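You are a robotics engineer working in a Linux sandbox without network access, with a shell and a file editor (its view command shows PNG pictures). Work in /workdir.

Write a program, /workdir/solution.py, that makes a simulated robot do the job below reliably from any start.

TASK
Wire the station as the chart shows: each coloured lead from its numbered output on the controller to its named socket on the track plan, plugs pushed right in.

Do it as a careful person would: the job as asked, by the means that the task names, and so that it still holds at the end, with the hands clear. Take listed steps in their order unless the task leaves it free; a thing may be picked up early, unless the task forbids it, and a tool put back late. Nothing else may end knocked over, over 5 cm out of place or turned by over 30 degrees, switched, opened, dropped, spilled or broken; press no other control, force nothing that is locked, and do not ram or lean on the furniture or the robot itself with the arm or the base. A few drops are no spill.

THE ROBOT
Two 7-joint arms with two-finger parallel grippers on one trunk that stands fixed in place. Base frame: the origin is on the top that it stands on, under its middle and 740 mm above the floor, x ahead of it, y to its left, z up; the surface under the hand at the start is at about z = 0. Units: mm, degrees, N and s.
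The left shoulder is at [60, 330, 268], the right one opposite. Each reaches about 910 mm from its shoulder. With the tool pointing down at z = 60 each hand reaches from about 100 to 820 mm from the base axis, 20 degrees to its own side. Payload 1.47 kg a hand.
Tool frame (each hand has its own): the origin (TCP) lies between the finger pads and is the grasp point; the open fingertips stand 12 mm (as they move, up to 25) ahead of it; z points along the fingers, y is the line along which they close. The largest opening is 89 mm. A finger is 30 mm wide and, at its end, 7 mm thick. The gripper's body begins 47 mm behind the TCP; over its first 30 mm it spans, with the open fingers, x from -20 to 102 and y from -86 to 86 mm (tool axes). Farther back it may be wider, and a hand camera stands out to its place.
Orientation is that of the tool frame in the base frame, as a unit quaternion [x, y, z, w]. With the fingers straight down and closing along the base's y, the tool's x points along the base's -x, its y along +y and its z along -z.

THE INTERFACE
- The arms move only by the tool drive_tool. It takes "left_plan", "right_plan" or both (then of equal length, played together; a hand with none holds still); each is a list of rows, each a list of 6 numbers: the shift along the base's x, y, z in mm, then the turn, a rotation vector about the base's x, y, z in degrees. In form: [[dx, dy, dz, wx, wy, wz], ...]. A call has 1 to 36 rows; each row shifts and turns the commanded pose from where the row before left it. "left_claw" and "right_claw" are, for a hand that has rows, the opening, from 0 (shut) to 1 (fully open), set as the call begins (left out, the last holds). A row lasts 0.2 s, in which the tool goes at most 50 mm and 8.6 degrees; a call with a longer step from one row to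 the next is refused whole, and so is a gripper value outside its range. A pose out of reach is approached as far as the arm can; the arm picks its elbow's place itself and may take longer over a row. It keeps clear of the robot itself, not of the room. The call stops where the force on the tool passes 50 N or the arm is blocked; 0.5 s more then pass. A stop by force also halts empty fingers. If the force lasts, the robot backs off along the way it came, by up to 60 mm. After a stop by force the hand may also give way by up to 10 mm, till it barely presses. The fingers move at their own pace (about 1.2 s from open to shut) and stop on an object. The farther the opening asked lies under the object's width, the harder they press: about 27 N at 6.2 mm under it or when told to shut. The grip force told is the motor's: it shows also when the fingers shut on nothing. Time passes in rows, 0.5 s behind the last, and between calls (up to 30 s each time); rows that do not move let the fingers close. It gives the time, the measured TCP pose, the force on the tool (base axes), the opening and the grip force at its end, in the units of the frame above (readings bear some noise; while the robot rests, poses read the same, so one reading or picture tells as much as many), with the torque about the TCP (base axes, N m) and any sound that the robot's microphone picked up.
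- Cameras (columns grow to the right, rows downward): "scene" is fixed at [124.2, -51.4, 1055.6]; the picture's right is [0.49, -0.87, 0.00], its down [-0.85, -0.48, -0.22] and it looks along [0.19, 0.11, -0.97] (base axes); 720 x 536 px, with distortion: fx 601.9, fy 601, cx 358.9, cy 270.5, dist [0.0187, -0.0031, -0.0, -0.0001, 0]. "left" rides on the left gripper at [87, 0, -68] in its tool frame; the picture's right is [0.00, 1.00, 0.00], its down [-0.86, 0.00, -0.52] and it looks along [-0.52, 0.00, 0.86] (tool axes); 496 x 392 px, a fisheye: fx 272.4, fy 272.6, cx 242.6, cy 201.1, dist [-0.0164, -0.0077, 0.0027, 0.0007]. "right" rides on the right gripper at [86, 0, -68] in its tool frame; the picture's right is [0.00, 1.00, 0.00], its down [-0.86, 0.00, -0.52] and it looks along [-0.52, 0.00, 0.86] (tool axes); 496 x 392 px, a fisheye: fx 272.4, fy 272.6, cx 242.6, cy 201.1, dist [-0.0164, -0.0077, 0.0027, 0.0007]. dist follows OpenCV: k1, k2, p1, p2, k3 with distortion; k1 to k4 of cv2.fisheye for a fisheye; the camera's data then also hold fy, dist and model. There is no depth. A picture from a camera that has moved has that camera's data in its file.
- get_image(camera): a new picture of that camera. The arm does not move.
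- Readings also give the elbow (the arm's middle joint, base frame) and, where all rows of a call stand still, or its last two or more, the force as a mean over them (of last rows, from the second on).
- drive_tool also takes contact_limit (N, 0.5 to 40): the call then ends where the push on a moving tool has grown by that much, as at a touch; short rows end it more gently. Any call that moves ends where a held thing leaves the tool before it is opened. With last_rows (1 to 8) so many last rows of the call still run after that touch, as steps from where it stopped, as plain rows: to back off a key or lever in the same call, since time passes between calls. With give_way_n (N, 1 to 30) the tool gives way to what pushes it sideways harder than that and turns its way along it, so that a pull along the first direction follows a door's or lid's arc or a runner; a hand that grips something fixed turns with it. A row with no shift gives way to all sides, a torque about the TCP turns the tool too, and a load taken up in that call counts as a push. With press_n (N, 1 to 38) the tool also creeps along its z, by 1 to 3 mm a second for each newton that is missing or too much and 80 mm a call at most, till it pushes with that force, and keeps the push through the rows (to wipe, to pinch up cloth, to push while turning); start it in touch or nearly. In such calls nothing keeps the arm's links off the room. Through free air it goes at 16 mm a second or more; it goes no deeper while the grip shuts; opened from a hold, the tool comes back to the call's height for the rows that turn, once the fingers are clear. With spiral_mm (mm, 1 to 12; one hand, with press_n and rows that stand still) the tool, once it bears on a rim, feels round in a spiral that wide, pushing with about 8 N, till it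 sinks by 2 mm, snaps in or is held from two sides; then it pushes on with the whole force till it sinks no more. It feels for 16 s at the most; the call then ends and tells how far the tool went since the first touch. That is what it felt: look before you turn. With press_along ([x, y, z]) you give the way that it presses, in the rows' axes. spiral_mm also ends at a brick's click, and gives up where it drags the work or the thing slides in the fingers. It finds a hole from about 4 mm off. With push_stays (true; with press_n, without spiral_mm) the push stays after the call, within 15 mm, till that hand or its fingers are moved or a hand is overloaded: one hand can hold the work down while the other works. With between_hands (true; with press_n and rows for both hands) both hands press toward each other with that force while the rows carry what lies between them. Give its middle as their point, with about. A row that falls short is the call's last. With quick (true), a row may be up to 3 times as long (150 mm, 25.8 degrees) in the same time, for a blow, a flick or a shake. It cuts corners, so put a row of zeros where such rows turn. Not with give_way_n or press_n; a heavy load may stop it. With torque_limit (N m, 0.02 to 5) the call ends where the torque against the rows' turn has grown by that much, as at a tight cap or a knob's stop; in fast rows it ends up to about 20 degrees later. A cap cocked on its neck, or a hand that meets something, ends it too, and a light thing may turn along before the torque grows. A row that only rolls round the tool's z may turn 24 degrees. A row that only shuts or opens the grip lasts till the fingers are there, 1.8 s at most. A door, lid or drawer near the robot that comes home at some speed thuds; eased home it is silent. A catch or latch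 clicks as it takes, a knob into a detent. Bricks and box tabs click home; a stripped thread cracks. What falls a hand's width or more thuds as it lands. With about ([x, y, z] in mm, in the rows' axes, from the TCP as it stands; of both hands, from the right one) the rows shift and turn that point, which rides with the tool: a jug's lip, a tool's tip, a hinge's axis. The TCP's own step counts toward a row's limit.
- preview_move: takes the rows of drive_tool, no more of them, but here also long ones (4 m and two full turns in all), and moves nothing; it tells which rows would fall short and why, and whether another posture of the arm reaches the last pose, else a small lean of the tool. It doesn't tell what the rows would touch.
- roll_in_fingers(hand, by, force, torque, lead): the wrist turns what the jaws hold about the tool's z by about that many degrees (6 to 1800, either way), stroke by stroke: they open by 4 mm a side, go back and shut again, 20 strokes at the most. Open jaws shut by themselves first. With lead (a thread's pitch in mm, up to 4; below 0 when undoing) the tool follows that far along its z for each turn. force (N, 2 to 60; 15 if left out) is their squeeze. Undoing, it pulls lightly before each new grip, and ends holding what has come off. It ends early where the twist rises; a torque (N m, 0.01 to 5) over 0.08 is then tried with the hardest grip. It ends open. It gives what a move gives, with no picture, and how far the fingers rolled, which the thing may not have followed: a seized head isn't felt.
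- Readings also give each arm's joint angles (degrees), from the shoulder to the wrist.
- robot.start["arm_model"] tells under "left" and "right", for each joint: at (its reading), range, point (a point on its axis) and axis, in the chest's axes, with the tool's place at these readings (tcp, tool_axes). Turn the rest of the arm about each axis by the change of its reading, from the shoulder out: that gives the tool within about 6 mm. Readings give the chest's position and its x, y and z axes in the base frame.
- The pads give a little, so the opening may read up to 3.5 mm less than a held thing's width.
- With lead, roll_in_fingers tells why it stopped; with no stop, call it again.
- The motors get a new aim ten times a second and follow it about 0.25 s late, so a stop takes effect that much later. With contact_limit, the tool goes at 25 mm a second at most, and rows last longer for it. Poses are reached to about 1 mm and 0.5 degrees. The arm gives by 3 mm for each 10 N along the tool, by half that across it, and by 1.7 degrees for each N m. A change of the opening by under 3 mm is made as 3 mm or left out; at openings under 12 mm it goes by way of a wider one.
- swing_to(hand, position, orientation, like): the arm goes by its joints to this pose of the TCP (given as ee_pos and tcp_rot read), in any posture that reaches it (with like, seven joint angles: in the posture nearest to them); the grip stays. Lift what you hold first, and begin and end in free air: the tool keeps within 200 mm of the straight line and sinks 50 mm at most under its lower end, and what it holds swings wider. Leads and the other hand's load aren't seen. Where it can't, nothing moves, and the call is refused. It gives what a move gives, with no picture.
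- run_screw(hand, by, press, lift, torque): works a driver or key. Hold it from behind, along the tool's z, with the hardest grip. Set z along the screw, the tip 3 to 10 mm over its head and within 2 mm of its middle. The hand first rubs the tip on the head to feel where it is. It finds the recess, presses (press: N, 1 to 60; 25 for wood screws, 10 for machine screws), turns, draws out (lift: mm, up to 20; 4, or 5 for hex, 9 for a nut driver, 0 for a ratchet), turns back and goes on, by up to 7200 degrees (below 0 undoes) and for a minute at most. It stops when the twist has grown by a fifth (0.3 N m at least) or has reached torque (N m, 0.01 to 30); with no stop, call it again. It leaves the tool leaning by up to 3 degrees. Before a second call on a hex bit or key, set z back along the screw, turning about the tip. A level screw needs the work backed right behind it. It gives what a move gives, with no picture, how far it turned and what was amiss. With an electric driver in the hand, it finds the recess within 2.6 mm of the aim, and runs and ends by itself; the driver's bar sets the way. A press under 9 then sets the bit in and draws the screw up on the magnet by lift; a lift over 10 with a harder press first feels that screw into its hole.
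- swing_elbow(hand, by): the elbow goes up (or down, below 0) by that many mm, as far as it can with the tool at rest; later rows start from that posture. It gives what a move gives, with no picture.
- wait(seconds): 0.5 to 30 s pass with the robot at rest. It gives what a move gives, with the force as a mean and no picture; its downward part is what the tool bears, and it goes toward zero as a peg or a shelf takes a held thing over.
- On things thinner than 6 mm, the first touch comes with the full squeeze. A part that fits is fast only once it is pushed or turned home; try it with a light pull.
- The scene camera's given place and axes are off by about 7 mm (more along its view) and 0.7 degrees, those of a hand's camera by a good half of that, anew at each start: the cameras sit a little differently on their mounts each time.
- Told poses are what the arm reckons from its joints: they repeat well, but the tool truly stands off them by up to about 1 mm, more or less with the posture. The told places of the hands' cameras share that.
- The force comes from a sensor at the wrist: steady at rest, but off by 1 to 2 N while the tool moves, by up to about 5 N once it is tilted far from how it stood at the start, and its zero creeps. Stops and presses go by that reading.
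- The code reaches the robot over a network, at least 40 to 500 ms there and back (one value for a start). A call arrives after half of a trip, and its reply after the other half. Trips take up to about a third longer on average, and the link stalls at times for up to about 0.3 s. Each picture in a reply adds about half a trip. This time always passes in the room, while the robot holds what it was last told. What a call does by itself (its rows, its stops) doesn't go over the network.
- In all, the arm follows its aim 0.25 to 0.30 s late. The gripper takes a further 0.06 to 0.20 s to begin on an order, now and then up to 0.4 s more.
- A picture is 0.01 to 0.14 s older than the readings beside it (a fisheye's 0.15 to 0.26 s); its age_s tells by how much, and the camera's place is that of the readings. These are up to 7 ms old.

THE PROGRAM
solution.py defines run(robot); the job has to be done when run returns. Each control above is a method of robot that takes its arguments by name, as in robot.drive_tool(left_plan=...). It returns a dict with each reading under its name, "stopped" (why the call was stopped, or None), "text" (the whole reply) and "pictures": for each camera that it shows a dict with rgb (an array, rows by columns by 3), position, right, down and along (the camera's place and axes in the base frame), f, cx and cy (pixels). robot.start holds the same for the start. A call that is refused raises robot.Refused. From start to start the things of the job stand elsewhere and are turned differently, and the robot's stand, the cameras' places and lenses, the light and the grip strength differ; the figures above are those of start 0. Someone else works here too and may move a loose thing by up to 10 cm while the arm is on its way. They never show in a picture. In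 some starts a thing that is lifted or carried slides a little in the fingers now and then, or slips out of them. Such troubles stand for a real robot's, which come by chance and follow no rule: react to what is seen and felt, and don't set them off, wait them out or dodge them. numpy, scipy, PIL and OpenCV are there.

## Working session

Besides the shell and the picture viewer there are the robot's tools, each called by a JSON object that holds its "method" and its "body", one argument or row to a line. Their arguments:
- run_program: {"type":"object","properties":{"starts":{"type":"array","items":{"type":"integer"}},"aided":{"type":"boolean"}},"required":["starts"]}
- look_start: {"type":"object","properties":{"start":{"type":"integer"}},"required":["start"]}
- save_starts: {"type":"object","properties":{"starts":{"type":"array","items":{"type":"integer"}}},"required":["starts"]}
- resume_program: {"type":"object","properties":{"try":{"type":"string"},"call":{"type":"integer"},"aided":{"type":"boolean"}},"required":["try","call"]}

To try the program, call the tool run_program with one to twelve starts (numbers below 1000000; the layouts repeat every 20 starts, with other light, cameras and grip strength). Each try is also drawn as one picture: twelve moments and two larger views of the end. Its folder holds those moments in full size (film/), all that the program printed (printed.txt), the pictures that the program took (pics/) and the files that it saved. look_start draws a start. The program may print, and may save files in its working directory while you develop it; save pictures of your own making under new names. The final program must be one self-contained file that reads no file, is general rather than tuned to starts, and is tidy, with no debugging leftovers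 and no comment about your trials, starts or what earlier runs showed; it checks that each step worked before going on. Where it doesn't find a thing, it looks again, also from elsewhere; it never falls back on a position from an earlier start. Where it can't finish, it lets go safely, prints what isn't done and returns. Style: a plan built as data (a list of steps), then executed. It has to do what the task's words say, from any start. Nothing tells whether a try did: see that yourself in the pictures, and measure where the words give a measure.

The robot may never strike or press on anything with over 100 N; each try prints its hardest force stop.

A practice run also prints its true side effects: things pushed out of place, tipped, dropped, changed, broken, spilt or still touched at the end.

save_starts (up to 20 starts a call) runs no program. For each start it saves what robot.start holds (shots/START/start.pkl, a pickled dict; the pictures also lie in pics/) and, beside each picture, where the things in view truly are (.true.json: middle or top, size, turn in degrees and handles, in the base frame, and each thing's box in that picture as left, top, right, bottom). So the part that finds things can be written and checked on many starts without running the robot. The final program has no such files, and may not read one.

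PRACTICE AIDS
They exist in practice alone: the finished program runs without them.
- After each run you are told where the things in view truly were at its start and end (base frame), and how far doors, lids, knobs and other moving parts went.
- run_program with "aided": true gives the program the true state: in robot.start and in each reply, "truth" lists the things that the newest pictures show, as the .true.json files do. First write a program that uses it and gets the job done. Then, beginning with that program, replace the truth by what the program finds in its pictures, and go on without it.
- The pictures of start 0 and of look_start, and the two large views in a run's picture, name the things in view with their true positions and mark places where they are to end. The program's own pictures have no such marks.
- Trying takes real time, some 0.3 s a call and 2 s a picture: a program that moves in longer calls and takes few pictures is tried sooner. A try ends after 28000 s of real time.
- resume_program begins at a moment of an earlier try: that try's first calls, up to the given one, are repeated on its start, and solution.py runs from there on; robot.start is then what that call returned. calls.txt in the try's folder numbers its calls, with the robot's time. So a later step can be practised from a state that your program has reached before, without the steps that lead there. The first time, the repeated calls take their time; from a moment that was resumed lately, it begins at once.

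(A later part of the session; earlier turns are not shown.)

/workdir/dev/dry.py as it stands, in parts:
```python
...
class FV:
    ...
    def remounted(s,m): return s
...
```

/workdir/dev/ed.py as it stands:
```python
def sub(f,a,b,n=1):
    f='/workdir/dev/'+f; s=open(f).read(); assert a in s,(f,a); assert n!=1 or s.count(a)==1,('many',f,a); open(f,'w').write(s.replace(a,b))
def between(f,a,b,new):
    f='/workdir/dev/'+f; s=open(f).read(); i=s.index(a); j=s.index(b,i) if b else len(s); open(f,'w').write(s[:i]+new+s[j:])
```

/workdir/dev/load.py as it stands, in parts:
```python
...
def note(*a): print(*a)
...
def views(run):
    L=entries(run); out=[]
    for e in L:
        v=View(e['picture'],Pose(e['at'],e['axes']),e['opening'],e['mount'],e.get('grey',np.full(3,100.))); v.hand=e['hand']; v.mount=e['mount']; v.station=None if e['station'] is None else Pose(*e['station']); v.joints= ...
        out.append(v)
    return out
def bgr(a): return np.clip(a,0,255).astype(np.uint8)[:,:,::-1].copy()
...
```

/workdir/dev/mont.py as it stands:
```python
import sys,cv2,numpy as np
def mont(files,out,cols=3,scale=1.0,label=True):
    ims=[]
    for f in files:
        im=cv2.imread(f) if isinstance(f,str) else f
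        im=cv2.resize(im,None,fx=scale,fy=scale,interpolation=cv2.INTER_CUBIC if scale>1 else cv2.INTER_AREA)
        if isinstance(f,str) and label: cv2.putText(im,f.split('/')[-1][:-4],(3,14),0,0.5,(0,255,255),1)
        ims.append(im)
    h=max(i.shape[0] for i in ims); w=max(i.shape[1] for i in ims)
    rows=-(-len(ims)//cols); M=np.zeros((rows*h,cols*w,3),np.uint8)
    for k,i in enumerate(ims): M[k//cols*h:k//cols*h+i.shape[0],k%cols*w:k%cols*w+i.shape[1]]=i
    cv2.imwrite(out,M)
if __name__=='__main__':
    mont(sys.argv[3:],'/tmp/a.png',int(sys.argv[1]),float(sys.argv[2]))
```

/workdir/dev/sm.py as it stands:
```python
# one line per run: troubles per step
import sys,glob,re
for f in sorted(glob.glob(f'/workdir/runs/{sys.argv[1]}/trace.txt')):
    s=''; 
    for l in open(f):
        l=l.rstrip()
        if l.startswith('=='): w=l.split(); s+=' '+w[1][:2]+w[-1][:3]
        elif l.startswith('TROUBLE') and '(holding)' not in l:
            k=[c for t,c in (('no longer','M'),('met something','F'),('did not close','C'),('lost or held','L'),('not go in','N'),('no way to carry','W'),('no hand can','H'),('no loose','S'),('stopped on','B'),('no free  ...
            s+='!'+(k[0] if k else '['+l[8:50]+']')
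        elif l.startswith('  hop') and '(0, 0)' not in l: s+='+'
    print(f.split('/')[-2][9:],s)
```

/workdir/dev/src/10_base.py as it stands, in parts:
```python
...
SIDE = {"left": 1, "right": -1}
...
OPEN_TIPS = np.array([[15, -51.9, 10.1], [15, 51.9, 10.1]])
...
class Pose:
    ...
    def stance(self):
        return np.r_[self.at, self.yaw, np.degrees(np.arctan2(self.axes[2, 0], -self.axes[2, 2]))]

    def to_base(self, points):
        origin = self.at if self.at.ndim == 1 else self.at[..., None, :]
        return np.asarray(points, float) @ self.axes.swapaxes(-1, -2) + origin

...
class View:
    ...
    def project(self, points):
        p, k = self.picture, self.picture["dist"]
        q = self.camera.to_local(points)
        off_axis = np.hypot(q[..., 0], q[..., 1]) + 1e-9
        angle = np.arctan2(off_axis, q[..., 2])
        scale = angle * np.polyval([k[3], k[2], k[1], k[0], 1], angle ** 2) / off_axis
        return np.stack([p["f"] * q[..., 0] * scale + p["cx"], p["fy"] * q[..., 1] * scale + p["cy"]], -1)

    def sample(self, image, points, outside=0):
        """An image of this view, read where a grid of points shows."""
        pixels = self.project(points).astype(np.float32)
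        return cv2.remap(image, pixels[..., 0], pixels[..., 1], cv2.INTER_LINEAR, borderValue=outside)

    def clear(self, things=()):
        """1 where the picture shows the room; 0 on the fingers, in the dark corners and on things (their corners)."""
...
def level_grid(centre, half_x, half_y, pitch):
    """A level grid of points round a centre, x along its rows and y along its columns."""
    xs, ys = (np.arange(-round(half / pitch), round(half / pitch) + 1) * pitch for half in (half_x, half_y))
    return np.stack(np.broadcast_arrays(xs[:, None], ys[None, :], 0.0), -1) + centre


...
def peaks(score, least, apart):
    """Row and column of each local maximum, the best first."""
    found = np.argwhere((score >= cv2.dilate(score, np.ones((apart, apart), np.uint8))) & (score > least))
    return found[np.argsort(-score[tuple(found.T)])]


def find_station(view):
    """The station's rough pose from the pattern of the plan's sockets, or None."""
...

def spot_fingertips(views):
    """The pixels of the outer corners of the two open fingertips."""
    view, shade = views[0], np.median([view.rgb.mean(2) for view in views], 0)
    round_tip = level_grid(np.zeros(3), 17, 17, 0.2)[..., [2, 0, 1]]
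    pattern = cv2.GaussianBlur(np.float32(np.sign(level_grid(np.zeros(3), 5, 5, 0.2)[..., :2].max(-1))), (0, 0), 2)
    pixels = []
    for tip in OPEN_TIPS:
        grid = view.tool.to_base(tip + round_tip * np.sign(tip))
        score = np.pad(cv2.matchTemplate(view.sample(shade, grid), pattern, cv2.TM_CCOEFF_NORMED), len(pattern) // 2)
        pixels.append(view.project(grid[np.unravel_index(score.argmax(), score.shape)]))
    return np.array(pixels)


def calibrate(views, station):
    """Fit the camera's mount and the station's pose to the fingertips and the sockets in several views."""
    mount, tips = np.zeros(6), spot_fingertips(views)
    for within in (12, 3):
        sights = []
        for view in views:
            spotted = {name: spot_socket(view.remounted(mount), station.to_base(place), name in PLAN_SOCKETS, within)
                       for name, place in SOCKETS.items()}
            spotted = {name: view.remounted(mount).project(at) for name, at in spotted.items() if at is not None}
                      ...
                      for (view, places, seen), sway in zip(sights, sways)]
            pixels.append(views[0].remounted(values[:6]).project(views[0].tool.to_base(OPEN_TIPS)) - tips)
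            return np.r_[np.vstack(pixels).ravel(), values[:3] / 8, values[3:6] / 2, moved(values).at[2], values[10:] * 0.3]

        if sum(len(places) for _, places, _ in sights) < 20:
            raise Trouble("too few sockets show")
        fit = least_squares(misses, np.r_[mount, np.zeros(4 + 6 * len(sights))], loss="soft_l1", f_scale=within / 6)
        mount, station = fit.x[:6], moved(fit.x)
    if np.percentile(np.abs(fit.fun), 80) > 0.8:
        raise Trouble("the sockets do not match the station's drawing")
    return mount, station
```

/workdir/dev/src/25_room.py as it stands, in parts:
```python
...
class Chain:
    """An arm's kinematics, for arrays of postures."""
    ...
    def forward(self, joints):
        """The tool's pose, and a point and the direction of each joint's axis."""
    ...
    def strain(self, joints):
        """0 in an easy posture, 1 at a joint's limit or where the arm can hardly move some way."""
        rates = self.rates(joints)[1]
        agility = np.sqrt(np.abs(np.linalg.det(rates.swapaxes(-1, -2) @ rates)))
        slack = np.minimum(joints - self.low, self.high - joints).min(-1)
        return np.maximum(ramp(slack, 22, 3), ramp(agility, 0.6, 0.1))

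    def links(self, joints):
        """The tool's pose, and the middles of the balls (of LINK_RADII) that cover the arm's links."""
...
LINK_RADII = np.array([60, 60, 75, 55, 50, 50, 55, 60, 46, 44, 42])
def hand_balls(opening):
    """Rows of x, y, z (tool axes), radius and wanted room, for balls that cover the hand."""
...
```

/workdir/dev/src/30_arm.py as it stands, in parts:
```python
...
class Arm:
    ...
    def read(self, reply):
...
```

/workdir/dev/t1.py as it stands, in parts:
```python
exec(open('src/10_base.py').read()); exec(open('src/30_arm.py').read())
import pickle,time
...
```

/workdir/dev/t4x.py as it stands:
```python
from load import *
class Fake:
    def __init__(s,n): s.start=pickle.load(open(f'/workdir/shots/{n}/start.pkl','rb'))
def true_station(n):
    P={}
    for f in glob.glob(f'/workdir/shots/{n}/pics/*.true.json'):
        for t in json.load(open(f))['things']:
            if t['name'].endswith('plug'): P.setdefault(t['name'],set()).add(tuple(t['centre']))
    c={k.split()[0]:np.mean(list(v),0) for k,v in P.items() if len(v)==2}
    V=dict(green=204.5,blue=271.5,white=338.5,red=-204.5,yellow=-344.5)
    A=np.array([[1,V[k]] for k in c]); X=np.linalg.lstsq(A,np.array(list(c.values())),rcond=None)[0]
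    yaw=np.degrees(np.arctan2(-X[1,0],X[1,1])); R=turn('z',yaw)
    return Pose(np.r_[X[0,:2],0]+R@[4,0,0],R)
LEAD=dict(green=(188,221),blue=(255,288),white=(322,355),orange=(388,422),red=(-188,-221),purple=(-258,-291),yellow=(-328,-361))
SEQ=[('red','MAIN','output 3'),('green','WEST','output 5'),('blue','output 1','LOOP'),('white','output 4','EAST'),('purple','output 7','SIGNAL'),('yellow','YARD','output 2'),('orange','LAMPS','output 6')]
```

```bash
cd /workdir/dev; python3 - <<'EOF'
from load import *
from t4x import true_station
for f in sorted(glob.glob('/workdir/runs/016*/trace.txt')):
    n=int(f.split('/')[-2][9:]); S=true_station(n%20); L=open(f).read().split('\n')
    print(n,'true',S.at.round(1)[:2],'%.1f'%S.yaw,'|',' | '.join(re.sub(r'\s+',' ',l[8:]) for l in L if l.startswith('station')))
    d=[float(l.split()[-1]) for l in L if l.startswith('  down to') and 'touched' in l]
    print('     touch',np.round(d[:16],1))
EOF
```

```text
20 true [249.1 -38.2] -2.3 | [251.2 -38.6 0.5] -2.40 [-0.19 2.6 -0.87 -0.11 0.09 0.21] | [250.8 -39.6 0. ] -2.44 [ 0.12 -0.21 8.56 -0.12 0.26 0.32]
     touch [ 1.8  0.3 -0.3 -0.2 -0.1 -0.3 -0.2  0.1 -0.3 -0.3 -0.3 -0.1]
21 true [260.7  14.3] -1.4 | [2.623e+02 1.420e+01 2.000e-01] -1.56 [-0.83 -1.82 -1.14 -0.46 0.19 0.06] | [2.633e+02 1.380e+01 2.000e-01] -1.47 [-3.38 -1.77 1.79 -0.35 0.44 0.09]
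     touch [ 0.2  0.1  1.9  0.5  0.5  0.2 -0.   0.6  0.9  0.2 -0.1  0.5  0.9]
23 true [206.3  66.4] -1.1 | [206.8 71.4 -4. ] -1.86 [ 9.91 -1.12 6.84 0.83 0.39 0.92] | [2.08e+02 6.61e+01 1.00e-01] -1.15 [-1.86 -1.43 5.57 -0.07 -0.46 0.07]
     touch [ 6.1  4.3  4.1 -0.   4.1  4.2  4.2  4.5  4.1  4.2  4.2]
24 true [265.7 -40.8] 3.5 | [267.2 -39.5 0.3] 3.45 [ 1.89 5.02 -2.48 -0.04 0.08 0.24] | [268.4 -40.2 0. ] 3.50 [-2.52 -1.16 4.93 0.16 -0.16 0.12]
     touch [ 1.1  1.6  0.5 -0.2  0.1 -0.2  0.8 -0.  -0.9  0.1  0.8 -0.2]
26 true [270.8  62.3] -2.3 | [2.73e+02 6.24e+01 2.00e-01] -2.35 [ 0.46 1.28 -8.13 -0.28 0.13 0. ] | [2.731e+02 6.240e+01 2.000e-01] -2.38 [-5.46 5.33 1.84 -0.07 0.59 -0.5 ]
     touch [ 2.1  0.2  1.9  0.1  0.  -0.5  0.  -0.2 -0.2 -0.  -0.3 -0.3]
27 true [182.   54.8] -0.0 | [183.9 59.3 -0.4] -2.07 [-2.8 0.81 7.22 0.62 -0.09 2.34] | [1.854e+02 5.450e+01 1.000e-01] -0.13 [ 1.65 -4.16 1.13 -0.9 0.18 -0.01]
     touch [ 2.5  0.   3.8  0.7  0.6  0.2 -0.3  0.6 -0.1 -0.4  0.8  0.8]
28 true [253.4  67.5] -0.4 | [255. 66.8 0.4] -0.53 [-0.14 1.14 6.7 -0.26 0.37 -0.26] | [254.8 66.3 0. ] -0.46 [ 4.89 0.43 3.01 -0.02 -0.14 -0.1 ]
     touch [0.5 2.1 0.  0.3 0.2 0.7 0.4 0.2 0.1 0.3 0.2 0.2]
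33 true [213.5   6.6] 0.7 | [2.15e+02 6.20e+00 2.00e-01] 0.73 [-0.77 2. -5.46 -0.59 0.16 -0.06] | [215.6 5.5 -0. ] 0.70 [ 1.64 -0.97 0.91 0.33 -0.06 -0.53]
     touch [ 2.5  2.   0.1  0.1 -0.   0.1  0.6  0.7  0.3 -0.   0.1  0.4  0.5  0.4]
34 true [182.  -45.2] -0.0 | [184.7 -45.2 0.5] 0.06 [ 3.86 0.06 -11.03 -0.3 0.29 0.27] | [ 1.839e+02 -4.500e+01 1.000e-01] -0.08 [-5.69 3.88 6.6 -0.02 0.21 0.56]
     touch [ 1.1  0.1  2.   0.1  0.  -0.5  0.1  0.  -0.3 -0.  -0.1 -0.6]
37 true [275.9 112.4] 2.8 | [2.781e+02 1.127e+02 2.000e-01] 2.78 [-3.63 3.15 3.9 -0.43 0.29 0.02] | [268.9 97.9 -7.1] 6.45 [-8.71 1.27 7.79 0.78 0.29 -3.89]
     touch [ 1.9 -0.2 -0.2 -0.1 -0.2  0.2  7.1 -0.2 -0.1  0.2  1.8]
38 true [252.6 -29.7] -5.2 | [255.3 -30.5 0.4] -5.39 [-0.04 -1.09 2.9 -0.31 -0.07 -0.33] | [254.1 -30.4 0.3] -5.37 [ 2.09 0.07 -6.58 -0.41 -0.1 0.04]
     touch [ 2.   1.8  0.2 -0.   0.3  0.2  0.  -0.4 -0.1 -0.  -0.1 -0.2]
39 true [216.    6.4] -1.6 | [2.182e+02 6.600e+00 1.000e-01] -1.69 [-2.01 0.26 1.01 -0.04 -0.08 -0.06] | [2.185e+02 6.000e+00 1.000e-01] -1.64 [ 0.86 -0.61 5.09 -0.42 -0.04 0.03]
     touch [-0.2  0.1  2.1  0.3  0.3  0.2  0.1  0.  -0.   0.2  0.3  0.  -0.1  0.2  0.2]
```

```bash
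cd /workdir/dev; python3 - <<'EOF'
from load import *
ims=[]
for run,hand in (('016_start23','left'),('016_start27','left'),('016_start37','right')):
    V=[v for v in views(run) if v.hand==hand][:5]
    print(run,[v.opening for v in V])
    vs=[v.remounted(np.zeros(6)) for v in V[:4]]
    tips=spot_fingertips(vs); print(tips, vs[0].project(vs[0].tool.to_base(OPEN_TIPS)))
    for v in vs:
        im=bgr(v.picture['rgb']*1.2)
        for t in tips: cv2.circle(im,tuple(t.round().astype(int).tolist()),4,(0,0,255),1)
        ims.append(im)
mont(ims,'/tmp/a.png',4,0.64)
EOF
head -30 ../runs/016_start37/trace.txt | cut -c1-130 | grep -v plug
```

```text
016_start23 [88.8, 88.8, 88.8, 88.8, 88.8]
[[ 88.32 263.35]
 [351.28 259.89]] [[117.93 251.79]
 [366.86 251.47]]
016_start27 [88.7, 88.7, 88.7, 88.7, 88.7]
[[118.08 262.62]
 [383.27 247.14]] [[117.53 252.1 ]
 [366.65 252.07]]
016_start37 [88.7, 88.7, 88.7, 88.7, 88.7]
[[127.07 243.44]
 [391.02 260.21]] [[120.52 247.15]
 [368.77 246.42]]
   .1 t2 r swing at 395.3 -194.4 263.3 J [19, -21, -6, 133, 14, 71, -165] off 0.3 
   .2 t4 r swing at 320.9 -423.7 333.7 J [-20, -35, 0, 130, 0, 90, -140] off 0.5 
   .3 t7 l swing at 426.7 476.8 295.6 J [-37, -12, 12, 118, 6, 80, -22] off 5.5 
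   .4 t11 l swing at 354.9 71.0 312.3 J [1, -10, 31, 111, 15, 89, -141] off 5.0 
   .6 l look #0
   .7 t14 l swing at 361.8 227.3 188.0 J [0, -27, 11, 149, 18, 60, -106] off 0.7 
   .9 l look #1
   .10 t17 l swing at 360.1 209.5 255.6 J [41, -31, -25, 139, 4, 71, -121] off 0.5 
   .11 t19 l swing at 369.1 220.3 236.3 J [81, -34, -61, 129, -10, 82, -136] off 1.0 
   .12 t21 l swing at 377.6 240.6 144.4 J [122, -41, -97, 119, -26, 93, -148] off 2.6 
   .14 l look #2
   .15 t25 l swing at 352.8 21.6 206.8 J [119, -20, -61, 131, -37, 63, -79] off 3.8 
   .17 l look #3
station [2.781e+02 1.127e+02 2.000e-01] 2.78 [-3.63  3.15  3.9  -0.43  0.29  0.02]
   .18 t32 l swing at 423.9 259.2 192.1 J [86, -33, -64, 134, -35, 72, -108] off 1.9 
   .19 t34 l swing at 350.0 449.8 171.2 J [55, -48, -69, 137, -36, 82, -136] off 1.2 
   .21 l look #4
   .22 t38 l swing at 322.4 465.1 296.1 J [18, -41, -34, 134, -18, 86, -138] off 0.1 
   .23 t40 l swing at 320.1 425.3 333.3 J [-19, -35, -1, 130, 0, 90, -140] off 0.7 
   .24 t43 r swing at 404.5 -174.7 297.9 J [22, -16, -10, 123, 20, 80, -163] off 0.5 
```

View /tmp/a.png

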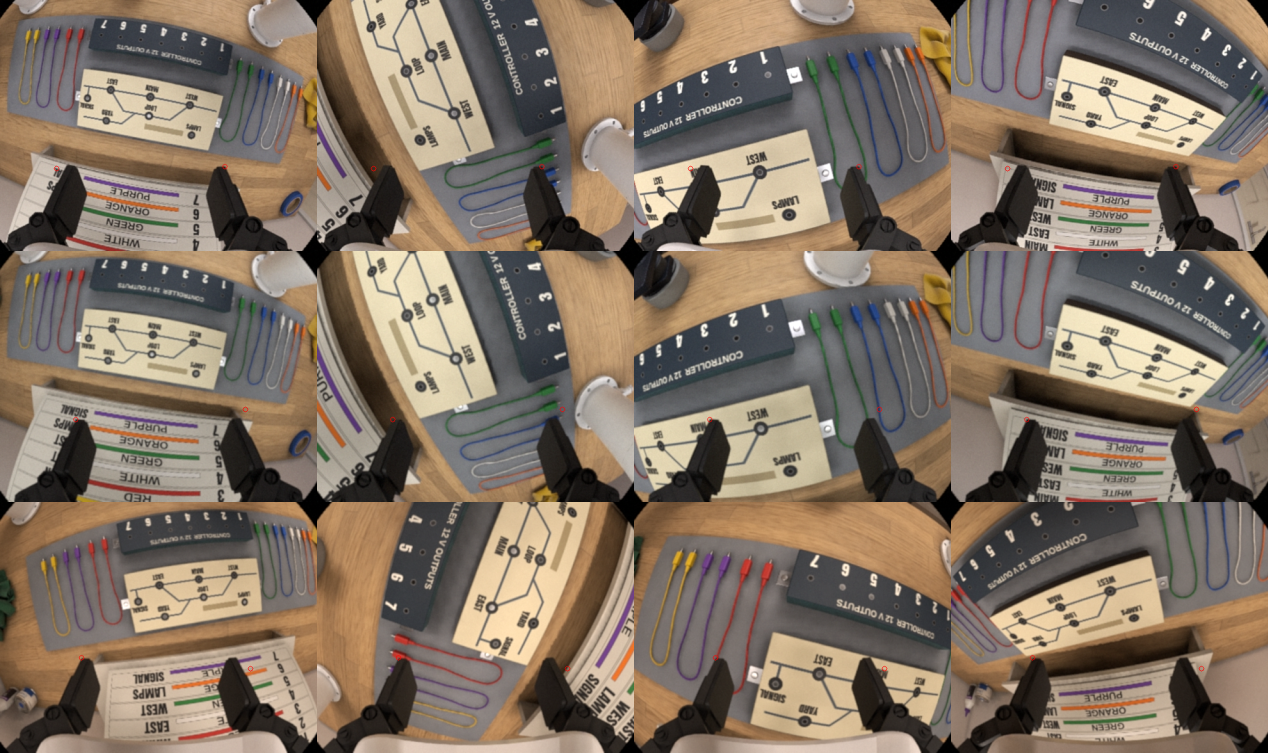

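```bash
cd /workdir/dev; cat > t18.py <<'EOF'
from load import *
from t4x import true_station
old=spot_fingertips
def new(views):
    view, shade = views[0], np.max([view.rgb.mean(2) for view in views], 0)
    round_tip = level_grid(np.zeros(3), 17, 17, 0.2)[..., [2, 0, 1]]
    pattern = cv2.GaussianBlur(np.float32(np.sign(level_grid(np.zeros(3), 5, 5, 0.2)[..., :2].max(-1))), (0, 0), 2)
    pixels = []
    for tip in OPEN_TIPS:
        grid = view.tool.to_base(tip + round_tip * np.sign(tip))
        patch = view.sample(shade, grid)
        score = cv2.matchTemplate(patch, pattern, cv2.TM_CCOEFF_NORMED)
        contrast = cv2.matchTemplate(patch, pattern, cv2.TM_CCOEFF)
        score = np.pad(score * (contrast > 0.5 * contrast.max()), len(pattern) // 2)
        pixels.append(view.project(grid[np.unravel_index(score.argmax(), score.shape)]))
    return np.array(pixels)
for f in sorted(glob.glob('/workdir/runs/016*/trace.txt')):
    run=f.split('/')[-2]; V=views(run); s=run[9:]
    for hand in SIDE:
        vs=[v.remounted(np.zeros(6)) for v in V if v.hand==hand][:4]
        a,b=old(vs),new(vs); s+='  %s'%np.round((b-a).ravel(),1)
    print(s)
EOF
python3 t18.py
```

```text
20  [ 0.2 -0.3  0.4 -0. ]  [0. 0. 0. 0.]
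21  [ 0.4  0.  -0.2 -0.3]  [ 0.4  0.   0.4 -0. ]
23  [15.7 -6.   0.2 -0.7]  [ 0.4  0.   0.4 -0. ]
24  [-0.2 -0.3  0.2 -0.3]  [ 0.   0.   0.4 -0. ]
26  [ 0.3 -0.6 -0.1  0.6]  [-0.2 -0.3 -0.2 -0.3]
27  [ 0.2 -0.3 -9.3 11.7]  [ 0.   0.  -0.2 -0.3]
28  [0.4 0.  0.  0. ]  [ 0.   0.  -0.2 -0.3]
33  [0. 0. 0. 0.]  [ 0.3  0.3 -0.2 -0.3]
34  [-0.6  0.3  0.1  0.3]  [ 0.1  0.6  0.4 -0. ]
37  [  0.    0.  -33.7  -8.5]  [  0.1   0.6 -22.2 -17.5]
38  [ 0.4  0.  -0.4  0. ]  [ 0.   0.   0.3 -0.3]
39  [0.1 0.7 0.  0. ]  [ 0.   0.   0.2 -0.3]
```

```bash
cd /workdir/dev; python3 - <<'EOF'
from ed import *
between('t18.py','def new(views):','for f in sorted','''Q=[]
def new(views):
    round_tip = level_grid(np.zeros(3), 17, 17, 0.2)[..., [2, 0, 1]]
    pattern = cv2.GaussianBlur(np.float32(np.sign(level_grid(np.zeros(3), 5, 5, 0.2)[..., :2].max(-1))), (0, 0), 2)
    pixels = []
    for tip in OPEN_TIPS:
        grid = views[0].tool.to_base(tip + round_tip * np.sign(tip))
        scores = [cv2.matchTemplate(views[0].sample(view.rgb.mean(2), grid), pattern, cv2.TM_CCOEFF_NORMED) for view in views]
        score = np.pad(np.mean(scores, 0), len(pattern) // 2)
        p=peaks(score,0,21); Q.append(score[tuple(p[:2].T)])
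        pixels.append(views[0].project(grid[np.unravel_index(score.argmax(), score.shape)]))
    return np.array(pixels)
''')
sub('t18.py','    print(s)',"    print(s,'best %.2f second %.2f'%(min(q[0] for q in Q),max(q[1:].sum() for q in Q))); Q.clear()")
EOF
python3 t18.py
```

```text
20  [0.2 0.3 0.  0. ]  [ 0.   0.  -0.2  0.3] best 0.61 second 0.62
21  [0.3 0.3 0.2 0.3]  [0.  0.  0.2 0.3] best 0.82 second 0.57
23  [16.  -5.7 -0.5  0. ]  [0.  0.  0.2 0.3] best 0.79 second 0.58
24  [-0.2  0.3  0.1  0.3]  [0.3 0.4 0.2 0.3] best 0.83 second 0.63
26  [-0.3  0.6 -0.1  0.6]  [-0.1  0.3 -0.2  0.3] best 0.64 second 0.66
27  [ 0.4  0.  -8.8 12.7]  [0. 0. 0. 0.] best 0.76 second 0.57
28  [0.1 0.6 0.  0. ]  [ 0.   0.  -0.3  0.3] best 0.72 second 0.58
33  [0.1 0.6 0.  0. ]  [0.3 0.3 0.  0. ] best 0.69 second 0.64
34  [-0.6  0.3  0.1  0.3]  [0.3 0.3 0.  0. ] best 0.86 second 0.63
37  [ 0.6 -0.3  0.5  0.3]  [  0.1   0.6 -21.9 -16.3] best 0.77 second 0.61
38  [ 0.3  0.3 -0.3  0.4]  [0.  0.  0.1 0.3] best 0.70 second 0.65
39  [-0.5  0.9 -0.4  0. ]  [0. 0. 0. 0.] best 0.70 second 0.58
```

```bash
cd /workdir/dev; cat > t18.py <<'EOF'
from load import *
VS=[]
for f in sorted(glob.glob('/workdir/runs/016*/trace.txt')):
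    V=views(f.split('/')[-2])
    for hand in SIDE: VS.append([v.remounted(np.zeros(6)) for v in V if v.hand==hand][:4])
    del V
def new(views,half,off,f):
    round_tip = level_grid(np.zeros(3), 12+half, 12+half, 0.2)[..., [2, 0, 1]]
    pattern = cv2.GaussianBlur(np.float32(np.sign(level_grid(np.zeros(3), half, half, 0.2)[..., :2].max(-1)-off)), (0, 0), 2)
    pixels = [];Q=[]
    for tip in OPEN_TIPS:
        grid = views[0].tool.to_base(tip + round_tip * np.sign(tip))
        sh=views[0].tool.to_base(tip + (round_tip-[0,off,off]) * np.sign(tip))
        scores = [cv2.matchTemplate(views[0].sample(f(view.rgb.mean(2)), sh), pattern, cv2.TM_CCOEFF_NORMED) for view in views]
        score = np.pad(np.mean(scores, 0), len(pattern) // 2)
        p=peaks(score,0,21); Q.append(np.r_[score[tuple(p[:2].T)],0][:2])
        pixels.append(views[0].project(grid[np.unravel_index(score.argmax(), score.shape)]))
    return np.array(pixels),np.array(Q)
ref=np.array([new(v,5,0,lambda x:x)[0] for v in VS])
for name,f in (('lin',lambda x:x),('log',lambda x:np.log(x+0.1)),('clip',lambda x:np.minimum(x,0.8))):
  for half,off in ((5,0),(6,2),(8,3),(8,4)):
    R=[new(v,half,off,f) for v in VS]; P=np.array([r[0] for r in R]); Q=np.vstack([r[1] for r in R])
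    print(name,half,off,'best %.2f margin %.2f'%(Q[:,0].min(),(Q[:,0]-Q[:,1]).min()),'maxdev %.1f'%np.abs(P-ref).max(),(P-ref).mean(0).ravel())
EOF
python3 t18.py
```

```text
lin 5 0 best 0.61 margin 0.04 maxdev 0.0 [0. 0. 0. 0.]
lin 6 2 best 0.69 margin 0.06 maxdev 1.5 [-0.6   0.36  0.63  0.11]
lin 8 3 best 0.66 margin 0.08 maxdev 3.8 [-1.75  1.42  1.69  0.87]
lin 8 4 best 0.63 margin 0.01 maxdev 5.0 [-1.96  1.28  1.98  0.77]
log 5 0 best 0.64 margin 0.05 maxdev 0.4 [-0.    0.21 -0.01  0.12]
log 6 2 best 0.71 margin 0.06 maxdev 1.5 [-0.53  0.55  0.53  0.31]
log 8 3 best 0.69 margin 0.10 maxdev 3.6 [-1.65  1.56  1.55  0.97]
log 8 4 best 0.67 margin 0.00 maxdev 10.1 [-1.99  1.68  1.82  0.88]
clip 5 0 best 0.75 margin 0.16 maxdev 0.9 [ 0.03  0.23 -0.06  0.15]
clip 6 2 best 0.78 margin 0.18 maxdev 1.4 [-0.5   0.56  0.46  0.44]
clip 8 3 best 0.73 margin 0.11 maxdev 3.8 [-1.43  1.31  1.44  1.01]
clip 8 4 best 0.70 margin 0.05 maxdev 5.0 [-1.64  1.28  1.78  0.94]
```

```bash
cd /workdir/dev; python3 - <<'EOF'
from ed import *
between('t18.py','for name,f in','    R=[new','''for name,f in [('clip%.1f'%k,lambda x,k=k:np.minimum(x,k*np.median(x))) for k in (0.5,0.6,0.7,0.8)]:
  for half,off in ((5,0),):
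''')
EOF
python3 t18.py
```

```text
clip0.5 5 0 best 0.70 margin 0.12 maxdev 1.2 [0.02 0.66 0.03 0.47]
clip0.6 5 0 best 0.74 margin 0.15 maxdev 1.1 [ 0.06  0.47 -0.1   0.35]
clip0.7 5 0 best 0.74 margin 0.16 maxdev 1.0 [ 0.    0.35 -0.05  0.28]
clip0.8 5 0 best 0.74 margin 0.15 maxdev 0.7 [ 0.01  0.23 -0.06  0.19]
```

```bash
cd /workdir/dev; python3 - <<'EOF'
from ed import *
between('src/10_base.py','def spot_fingertips','def calibrate','''def spot_fingertips(views):
    """The pixels of the outer corners of the two open fingertips, which stand dark against a changing ground."""
    shades = [np.minimum(shade, 0.75 * np.median(shade)) for shade in (view.rgb.mean(2) for view in views)]
    round_tip = level_grid(np.zeros(3), 17, 17, 0.2)[..., [2, 0, 1]]
    pattern = cv2.GaussianBlur(np.float32(np.sign(level_grid(np.zeros(3), 5, 5, 0.2)[..., :2].max(-1))), (0, 0), 2)
    view, pixels = views[0], []
    for tip in OPEN_TIPS:
        grid = view.tool.to_base(tip + round_tip * np.sign(tip))
        score = sum(cv2.matchTemplate(view.sample(shade, grid), pattern, cv2.TM_CCOEFF_NORMED) for shade in shades)
        score = np.pad(score, len(pattern) // 2)
        pixels.append(view.project(grid[np.unravel_index(score.argmax(), score.shape)]))
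    return np.array(pixels)


''')
sub('src/10_base.py','''    if np.percentile(np.abs(fit.fun), 80) > 0.8:
''','''    note("  fit", np.percentile(np.abs(fit.fun), 80).round(2), fit.fun[-8 - 6 * len(sights):-4 - 6 * len(sights)].round(2), (views[0].remounted(mount).project(views[0].tool.to_base(OPEN_TIPS)) - tips).ravel().round(2))
    tip_misses = views[0].remounted(mount).project(views[0].tool.to_base(OPEN_TIPS)) - tips
    if np.percentile(np.abs(fit.fun), 80) > 0.8 or np.abs(tip_misses).max() > 1.5 or abs(station.at[2]) > 1.5:
''')
EOF
cat > t19.py <<'EOF'
from load import *
import load
for f in sorted(glob.glob('/workdir/runs/016*/trace.txt')):
    run=f.split('/')[-2]; V=views(run); s=run[9:]; C=[]; N=[]
    load.note=lambda *a: N.append((a[1],np.abs(a[3]).max()))
    for hand in SIDE:
        vs=[v.remounted(np.zeros(6)) for v in V if v.hand==hand][:4]
        for v in vs: v.grey=np.full(3,100.); 
        vs=[v.remounted(np.zeros(6)) for v in vs]
        C.append(calibrate(vs,find_station(vs[0])))
    print(s,(C[0][1].at-C[1][1].at).round(1),'%.2f'%(C[0][1].yaw-C[1][1].yaw),np.array(N).ravel())
EOF
python3 t19.py; sed -i '/note("  fit"/d' src/10_base.py
```

```text
20 [0.5 1.  0.3] -0.07 [0.12 0.14 0.18 0.54]
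21 [-1.1  0.4  0. ] -0.12 [0.14 0.13 0.16 0.31]
23 [ 0.6 -0.2  0. ] 0.12 [0.14 0.09 0.19 0.27]
24 [-1.1  0.8  0.2] -0.08 [0.15 0.28 0.16 0.29]
26 [-0.4 -0.  -0. ] 0.11 [0.13 0.12 0.19 0.32]
27 [-1.3  0.3  0.3] -0.08 [0.15 0.23 0.17 0.37]
28 [0.2 0.6 0.4] -0.08 [0.17 0.23 0.17 0.29]
33 [-0.4  0.9  0. ] -0.12 [0.13 0.15 0.17 0.33]
34 [ 1.1 -0.3  0.3] 0.22 [0.15 0.15 0.15 0.14]
37 [-0.2  0.4  0.3] -0.07 [0.12 0.06 0.18 0.7 ]
38 [ 1.2 -0.2  0.2] -0.05 [0.13 0.11 0.18 0.41]
39 [-0.5  1.3 -0.1] -0.19 [0.15 0.38 0.16 0.31]
```

```bash
cd /workdir/dev; for n in 23 33 34 39; do echo "== $n"; grep -B3 "TROUBLE (holding) the plug was lost" ../runs/016_start$n/trace.txt | grep -v -E "^--|TROUBLE|carry yaw" | sed -e 's/J \[[^]]*\]//' -e "s/.*joints allow a turn about the tool's z of: \[[^]]*\]/  /" -e "s/{'contact_limit': /L/"| cut -c1-200 | grep -v look | head -8; done
```

```text
== 23
   .854 t1458 r n=34 L15} at 211.6 194.5 155.4 err 19.6 118.8 0.4/49.6 F 0.4 0.3 1.2 op 12.0  the arm fell short
  
   .885 t1527 r n=34 L15} at 209.1 188.6 154.7 err 17.0 117.9 -0.3/46.6 F -0.1 0.0 1.5 op 12.0  the arm fell short
  
== 33
   .217 t380 r n=34 L15} at 213.1 209.3 155.5 err 19.1 72.7 0.5/53.6 F 0.0 0.7 0.0 op 12.0  the arm fell short
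   head pan, tilt: [-0.9, 63.1]
   .245 t441 r n=34 L15} at 206.4 184.4 155.4 err 11.6 53.2 0.4/54.3 F 0.2 0.8 0.3 op 12.0  the arm fell short
   head pan, tilt: [-0.9, 63.1]
   .274 t501 r n=20 L15} at 211.1 186.1 154.9 err 9.7 47.5 -0.1/35.7 F 0.0 0.8 0.2 op 12.0  the arm fell short
   head pan, tilt: [-0.9, 63.1]
   .303 t561 r n=34 L15} at 209.0 195.7 155.5 err 11.5 64.4 0.5/57.8 F 0.4 0.8 0.1 op 12.0  the arm fell short
   head pan, tilt: [-0.9, 63.1]
== 34
   .101 t174 l n=34 L15} at 185.6 -196.3 155.0 err 10.9 -175.8 0.0/68.3 F -0.3 0.1 -0.3 op 11.9  the arm fell short
  
   .129 t234 l n=34 L15} at 183.9 -173.4 155.2 err 12.7 -156.7 0.2/57.0 F -0.3 0.0 -0.5 op 11.9  the arm fell short
  
== 39
   .295 t498 l n=34 L15} at 210.7 -193.1 155.2 err 16.1 -69.1 0.2/49.4 F 0.2 -0.3 0.1 op 12.0  the arm fell short
  
   .328 t561 l n=34 L15} at 212.2 -200.6 155.1 err 19.5 -81.9 0.1/57.1 F 0.1 0.1 0.3 op 12.0  the arm fell short
  
```

```bash
cd /workdir/dev; cat > t20.py <<'EOF'
from load import *
for f in sorted(glob.glob('/workdir/runs/01[6-9]*/trace.txt')):
    n=int(f.split('/')[-2][9:]); st=pickle.load(open(f'/workdir/shots/{n%20}/start.pkl','rb')); C={h[0]:Chain(st,h) for h in SIDE}; J={}
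    for l in open(f):
        m=re.match(r'\s+\.\d+ t\d+ ([lr]) .*J (\[[^]]*\])',l)
        if not m: continue
        h=m[1]; J[h]=np.array(eval(m[2]),float); o='r' if h=='l' else 'l'
        if o not in J: continue
        tool,L=C[h].links(J[h]); _,P,_=C[o].forward(J[o]); LO=C[o].links(J[o])[1]
        col=C[o].points[0]; cam=tool.to_base([87,0,-68]); hb=hand_balls(12); B=tool.to_base(hb[:,:3])
        dcol=np.linalg.norm((B-col)[:,:2],axis=1)-hb[:,3]
        if 'fell short' in l or (dcol.min()<125 and 'contact_limit' in l and 'n=1 ' not in l and '15}' in l):
            print(n,h,'SHORT' if 'fell short' in l else 'ok   ',tool.stance.round(),'cam',cam.round(),'d col: cam %.0f tcp %.0f hand %.0f'%(np.linalg.norm((cam-col)[:2]),np.linalg.norm((tool.at-col)[:2]),dcol.min()),
              'links %.0f'%(np.linalg.norm(L[:,None]-LO,axis=-1)-LINK_RADII[:,None]-LINK_RADII).min(),'strain %.1f'%C[h].strain(J[h]),J[h].astype(int).tolist())
print(col,C['l'].low,C['l'].high)
EOF
python3 t20.py
```

```text
21 r SHORT [378.  36.  74. -78. -42.] cam [355. 144.  67.] d col: cam 349 tcp 433 hand 317 links 196 strain 0.0 [94, 47, -42, 93, -1, 79, -47]
21 r SHORT [359.  58.  84. -77. -43.] cam [334. 165.  74.] d col: cam 320 tcp 405 hand 287 links 173 strain 0.0 [94, 48, -40, 88, -1, 84, -47]
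23 r SHORT [212. 197. 158. -45.  13.] cam [163. 245. 244.] d col: cam 134 tcp 203 hand 108 links 166 strain 0.0 [70, 15, 0, 112, 16, 48, -75]
23 r SHORT [209. 189. 152. -40.  16.] cam [159. 231. 241.] d col: cam 140 tcp 205 hand 116 links 176 strain 0.0 [68, 15, 1, 113, 20, 49, -84]
23 r SHORT [209.  83.  78. -76. -21.] cam [183. 185. 111.] d col: cam 190 tcp 289 hand 156 links 123 strain 0.0 [49, 22, 28, 116, -22, 65, -14]
23 r SHORT [198.  96. 110. -75. -20.] cam [172. 198. 145.] d col: cam 173 tcp 272 hand 139 links 107 strain 0.0 [49, 20, 30, 113, -20, 69, -15]
24 r SHORT [358.  71.  74. -42. -43.] cam [276. 145.  65.] d col: cam 285 tcp 395 hand 251 links 164 strain 0.0 [64, 30, 6, 108, -46, 69, -41]
24 r SHORT [331.  93.  92. -40. -42.] cam [246. 164.  84.] d col: cam 250 tcp 360 hand 216 links 127 strain 0.0 [66, 29, 8, 106, -44, 72, -42]
24 l SHORT [410. -10.  75. -57. -31.] cam [350.  81.  88.] d col: cam 503 tcp 474 hand 423 links 421 strain 0.0 [135, -66, -98, 139, -104, 43, -132]
24 l SHORT [400.   9.  97. -57. -30.] cam [340. 100. 112.] d col: cam 513 tcp 479 hand 430 links 425 strain 0.0 [129, -63, -93, 143, -98, 43, -135]
26 l SHORT [394. -96.  76.  43. -31.] cam [ 314. -171.   90.] d col: cam 300 tcp 408 hand 264 links 216 strain 0.0 [72, 31, -11, 104, -29, 57, -56]
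26 l SHORT [ 379. -103.   96.   43.  -31.] cam [ 298. -177.  111.] d col: cam 283 tcp 391 hand 248 links 198 strain 0.0 [73, 29, -10, 103, -28, 61, -57]
26 l SHORT [432. 161.  72.  -3. -31.] cam [322. 166.  85.] d col: cam 561 tcp 616 hand 530 links 456 strain 0.0 [-68, 81, 93, 156, -115, 82, -91]
26 l SHORT [418. 164.  95.  -2. -31.] cam [308. 168. 110.] d col: cam 556 tcp 610 hand 526 links 450 strain 0.0 [-70, 81, 99, 158, -109, 84, -91]
27 r SHORT [290.  33.  71.  76. -44.] cam [263. -73.  59.] d col: cam 451 tcp 375 hand 350 links 382 strain 0.0 [132, -72, -103, 152, -129, 33, -129]
27 r SHORT [180.  69.  75.  75. -43.] cam [151. -37.  64.] d col: cam 378 tcp 287 hand 260 links 302 strain 0.1 [146, -80, -98, 160, -135, 55, -112]
27 r SHORT [176. 119.  83.  91. -36.] cam [177.   9.  86.] d col: cam 342 tcp 240 hand 213 links 255 strain 0.0 [-23, 77, 84, 146, -112, 46, -136]
27 r SHORT [187.  95. 106.  90. -36.] cam [186. -15. 110.] d col: cam 368 tcp 267 hand 240 links 269 strain 0.0 [-30, 74, 89, 150, -106, 46, -139]
28 l SHORT [376. -90.  76.  45. -36.] cam [ 298. -168.   81.] d col: cam 288 tcp 396 hand 252 links 189 strain 0.0 [70, 31, -5, 104, -35, 63, -48]
28 l SHORT [ 363. -104.   95.   44.  -35.] cam [ 284. -181.  100.] d col: cam 270 tcp 379 hand 234 links 169 strain 0.0 [71, 30, -4, 102, -34, 66, -49]
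33 r SHORT [307. 117.  91. -45. -42.] cam [229. 195.  83.] d col: cam 216 tcp 326 hand 182 links 98 strain 0.0 [86, 34, -12, 99, -31, 73, -44]
33 r SHORT [307. 117.  91. -45. -42.] cam [229. 195.  83.] d col: cam 216 tcp 326 hand 182 links 98 strain 0.0 [86, 34, -12, 99, -31, 73, -44]
33 r SHORT [213. 210. 155.  -6.  18.] cam [152. 215. 247.] d col: cam 147 tcp 195 hand 122 links 165 strain 0.0 [46, 27, 26, 97, 7, 63, -108]
33 r SHORT [207. 182. 155. -29.  16.] cam [150. 213. 244.] d col: cam 147 tcp 209 hand 121 links 177 strain 0.0 [75, 15, -7, 112, 22, 53, -96]
33 r SHORT [209. 186. 156. -41.  14.] cam [158. 230. 243.] d col: cam 140 tcp 208 hand 115 links 172 strain 0.0 [61, 14, 9, 114, 15, 48, -79]
33 r SHORT [208. 198. 160. -39.  17.] cam [158. 237. 251.] d col: cam 136 tcp 199 hand 111 links 172 strain 0.0 [71, 15, -2, 112, 22, 49, -86]
34 l SHORT [ 196. -197.  158.   53.   26.] cam [ 167. -235.  258.] d col: cam 143 tcp 190 hand 121 links 183 strain 0.0 [60, 11, 10, 121, 33, 38, -82]
34 l ok    [ 185. -236.  147.   49.   42.] cam [ 174. -251.  256.] d col: cam 138 tcp 156 hand 122 links 196 strain 0.0 [53, 19, 16, 116, 56, 40, -106]
34 l SHORT [ 180. -171.  155.   47.   22.] cam [ 142. -212.  251.] d col: cam 144 tcp 199 hand 121 links 178 strain 0.0 [58, 8, 13, 124, 27, 41, -82]
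34 r SHORT [176.  17. 160. -58. -41.] cam [118. 111. 154.] d col: cam 226 tcp 334 hand 191 links 72 strain 0.0 [90, 11, -4, 118, -22, 86, -27]
34 r SHORT [176.  17. 160. -58. -41.] cam [118. 111. 154.] d col: cam 226 tcp 334 hand 191 links 72 strain 0.0 [90, 11, -4, 118, -22, 86, -27]
34 r SHORT [176.  17. 160. -58. -41.] cam [118. 111. 154.] d col: cam 226 tcp 334 hand 191 links 72 strain 0.0 [90, 11, -4, 118, -22, 86, -27]
34 r SHORT [176.  17. 160. -58. -41.] cam [118. 111. 154.] d col: cam 226 tcp 334 hand 191 links 72 strain 0.0 [90, 11, -4, 118, -22, 86, -27]
34 r SHORT [176.  17. 160. -58. -41.] cam [118. 111. 154.] d col: cam 226 tcp 334 hand 191 links 72 strain 0.0 [90, 11, -4, 118, -22, 86, -27]
34 r SHORT [176.  17. 160. -58. -41.] cam [118. 111. 154.] d col: cam 226 tcp 334 hand 191 links 72 strain 0.0 [90, 11, -4, 118, -22, 86, -27]
34 r SHORT [176.  17. 160. -58. -41.] cam [118. 111. 154.] d col: cam 226 tcp 334 hand 191 links 72 strain 0.0 [90, 11, -4, 118, -22, 86, -27]
34 r SHORT [176.  17. 160. -58. -41.] cam [118. 111. 154.] d col: cam 226 tcp 334 hand 191 links 72 strain 0.0 [90, 11, -4, 118, -22, 86, -27]
34 r SHORT [176.  17. 160. -58. -41.] cam [118. 111. 154.] d col: cam 226 tcp 334 hand 191 links 72 strain 0.0 [90, 11, -4, 118, -22, 86, -27]
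34 r SHORT [176.  17. 160. -58. -41.] cam [118. 111. 154.] d col: cam 226 tcp 334 hand 191 links 72 strain 0.0 [90, 11, -4, 118, -22, 86, -27]
34 r SHORT [176.  17. 160. -58. -41.] cam [118. 111. 154.] d col: cam 226 tcp 334 hand 191 links 72 strain 0.0 [90, 11, -4, 118, -22, 86, -27]
34 r SHORT [176.  17. 160. -58. -41.] cam [118. 111. 154.] d col: cam 226 tcp 334 hand 191 links 72 strain 0.0 [90, 11, -4, 118, -22, 86, -27]
34 r SHORT [176.  17. 160. -58. -41.] cam [118. 111. 154.] d col: cam 226 tcp 334 hand 191 links 72 strain 0.0 [90, 11, -4, 118, -22, 86, -27]
34 r SHORT [176.  17. 160. -58. -41.] cam [118. 111. 154.] d col: cam 226 tcp 334 hand 191 links 72 strain 0.0 [90, 11, -4, 118, -22, 86, -27]
34 r SHORT [176.  17. 160. -58. -41.] cam [118. 111. 154.] d col: cam 226 tcp 334 hand 191 links 72 strain 0.0 [90, 11, -4, 118, -22, 86, -27]
34 r SHORT [176.  17. 160. -58. -41.] cam [118. 111. 154.] d col: cam 226 tcp 334 hand 191 links 72 strain 0.0 [90, 11, -4, 118, -22, 86, -27]
34 r SHORT [176.  17. 160. -58. -41.] cam [118. 111. 154.] d col: cam 226 tcp 334 hand 191 links 72 strain 0.0 [90, 11, -4, 118, -22, 86, -27]
34 r SHORT [176.  17. 160. -58. -41.] cam [118. 111. 154.] d col: cam 226 tcp 334 hand 191 links 72 strain 0.0 [90, 11, -4, 118, -22, 86, -27]
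34 r SHORT [176.  17. 160. -58. -41.] cam [118. 111. 154.] d col: cam 226 tcp 334 hand 191 links 72 strain 0.0 [90, 11, -4, 118, -22, 86, -27]
34 r SHORT [176.  17. 160. -58. -41.] cam [118. 111. 154.] d col: cam 226 tcp 334 hand 191 links 72 strain 0.0 [90, 11, -4, 118, -22, 86, -27]
34 r SHORT [176.  17. 160. -58. -41.] cam [118. 111. 154.] d col: cam 226 tcp 334 hand 191 links 72 strain 0.0 [90, 11, -4, 118, -22, 86, -27]
34 r SHORT [176.   9. 143. -59. -41.] cam [119. 103. 137.] d col: cam 234 tcp 342 hand 199 links 78 strain 0.0 [17, 51, 85, 115, -52, 112, 3]
34 r SHORT [176.   9. 143. -59. -41.] cam [119. 103. 137.] d col: cam 234 tcp 342 hand 199 links 78 strain 0.0 [17, 51, 85, 115, -52, 112, 3]
34 r SHORT [176.   9. 143. -59. -41.] cam [119. 103. 137.] d col: cam 234 tcp 342 hand 199 links 78 strain 0.0 [17, 51, 85, 115, -52, 112, 3]
34 r SHORT [176.   9. 143. -59. -41.] cam [119. 103. 137.] d col: cam 234 tcp 342 hand 199 links 78 strain 0.0 [17, 51, 85, 115, -52, 112, 3]
34 r SHORT [176.   9. 143. -59. -41.] cam [119. 103. 137.] d col: cam 234 tcp 342 hand 199 links 78 strain 0.0 [17, 51, 85, 115, -52, 112, 3]
34 r SHORT [176.   9. 143. -59. -41.] cam [119. 103. 137.] d col: cam 234 tcp 342 hand 199 links 78 strain 0.0 [17, 51, 85, 115, -52, 112, 3]
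34 r SHORT [176.   9. 143. -59. -41.] cam [119. 103. 137.] d col: cam 234 tcp 342 hand 199 links 78 strain 0.0 [17, 51, 85, 115, -52, 112, 3]
34 r SHORT [176.   9. 143. -59. -41.] cam [119. 103. 137.] d col: cam 234 tcp 342 hand 199 links 78 strain 0.0 [17, 51, 85, 115, -52, 112, 3]
34 r SHORT [176.   9. 143. -59. -41.] cam [119. 103. 137.] d col: cam 234 tcp 342 hand 199 links 78 strain 0.0 [17, 51, 85, 115, -52, 112, 3]
34 r SHORT [176.   9. 143. -59. -41.] cam [119. 103. 137.] d col: cam 234 tcp 342 hand 199 links 78 strain 0.0 [17, 51, 85, 115, -52, 112, 3]
34 r SHORT [176.   9. 143. -59. -41.] cam [119. 103. 137.] d col: cam 234 tcp 342 hand 199 links 78 strain 0.0 [17, 51, 85, 115, -52, 112, 3]
34 r SHORT [176.   9. 143. -59. -41.] cam [119. 103. 137.] d col: cam 234 tcp 342 hand 199 links 78 strain 0.0 [17, 51, 85, 115, -52, 112, 3]
34 r SHORT [176.   9. 143. -59. -41.] cam [119. 103. 137.] d col: cam 234 tcp 342 hand 199 links 78 strain 0.0 [17, 51, 85, 115, -52, 112, 3]
34 r SHORT [176.   9. 143. -59. -41.] cam [119. 103. 137.] d col: cam 234 tcp 342 hand 199 links 78 strain 0.0 [17, 51, 85, 115, -52, 112, 3]
34 r SHORT [ 192. -197.  156.   28.   32.] cam [ 160. -215.  260.] d col: cam 554 tcp 544 hand 478 links 431 strain 0.1 [-52, 97, 111, 145, -43, 118, -101]
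34 r SHORT [268.  65.  81. -44. -42.] cam [189. 142.  73.] d col: cam 228 tcp 337 hand 193 links 100 strain 0.0 [64, 26, 16, 113, -42, 75, -32]
34 r SHORT [268.  65.  81. -44. -42.] cam [189. 142.  73.] d col: cam 228 tcp 337 hand 193 links 100 strain 0.0 [64, 26, 16, 113, -42, 75, -32]
34 r SHORT [275.  65.  99. -46. -41.] cam [198. 144.  93.] d col: cam 232 tcp 342 hand 197 links 101 strain 0.0 [108, 27, -34, 114, -22, 67, -47]
34 l SHORT [330. -25.  75. -60. -32.] cam [276.  71.  87.] d col: cam 455 tcp 408 hand 364 links 368 strain 0.0 [135, -78, -93, 149, -112, 57, -127]
34 l SHORT [316.  -3.  92. -59. -30.] cam [260.  91. 108.] d col: cam 466 tcp 415 hand 372 links 372 strain 0.0 [130, -76, -88, 153, -105, 58, -128]
34 l SHORT [163.   3. 112.  60. -42.] cam [108. -93. 104.] d col: cam 242 tcp 348 hand 207 links 85 strain 0.0 [85, 14, 2, 123, -22, 81, -22]
37 l SHORT [ 317. -244.  111.    3.   47.] cam [ 308. -245.  221.] d col: cam 262 tcp 271 hand 243 links 241 strain 1.0 [46, 77, 26, 24, 15, 106, -118]
37 l SHORT [ 314. -240.  112.    2.   48.] cam [ 306. -243.  222.] d col: cam 261 tcp 270 hand 241 links 241 strain 1.0 [46, 77, 26, 24, 15, 107, -118]
37 l SHORT [ 315. -242.  122.    2.   48.] cam [ 308. -242.  233.] d col: cam 263 tcp 270 hand 241 links 239 strain 0.8 [44, 76, 32, 26, 11, 106, -117]
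38 r SHORT [355.  62.  65. -51. -43.] cam [286. 147.  57.] d col: cam 290 tcp 399 hand 255 links 177 strain 0.0 [65, 33, 4, 104, -40, 73, -38]
39 r SHORT [313. 106.  61. -47. -43.] cam [238. 187.  52.] d col: cam 229 tcp 338 hand 194 links 120 strain 0.0 [83, 37, -10, 99, -31, 72, -42]
39 l SHORT [ 210. -192.  152.    5.   14.] cam [ 143. -198.  240.] d col: cam 156 tcp 204 hand 130 links 166 strain 0.0 [48, 23, 24, 102, 5, 61, -107]
39 l SHORT [ 212. -201.  158.    2.   15.] cam [ 145. -203.  247.] d col: cam 153 tcp 199 hand 128 links 165 strain 0.0 [29, 31, 48, 99, -9, 63, -100]
[  60.03 -329.88  268.  ] [-175. -116. -175.   -3. -175.  -95. -175.] [175. 118. 175. 181. 175. 178. 175.]
```

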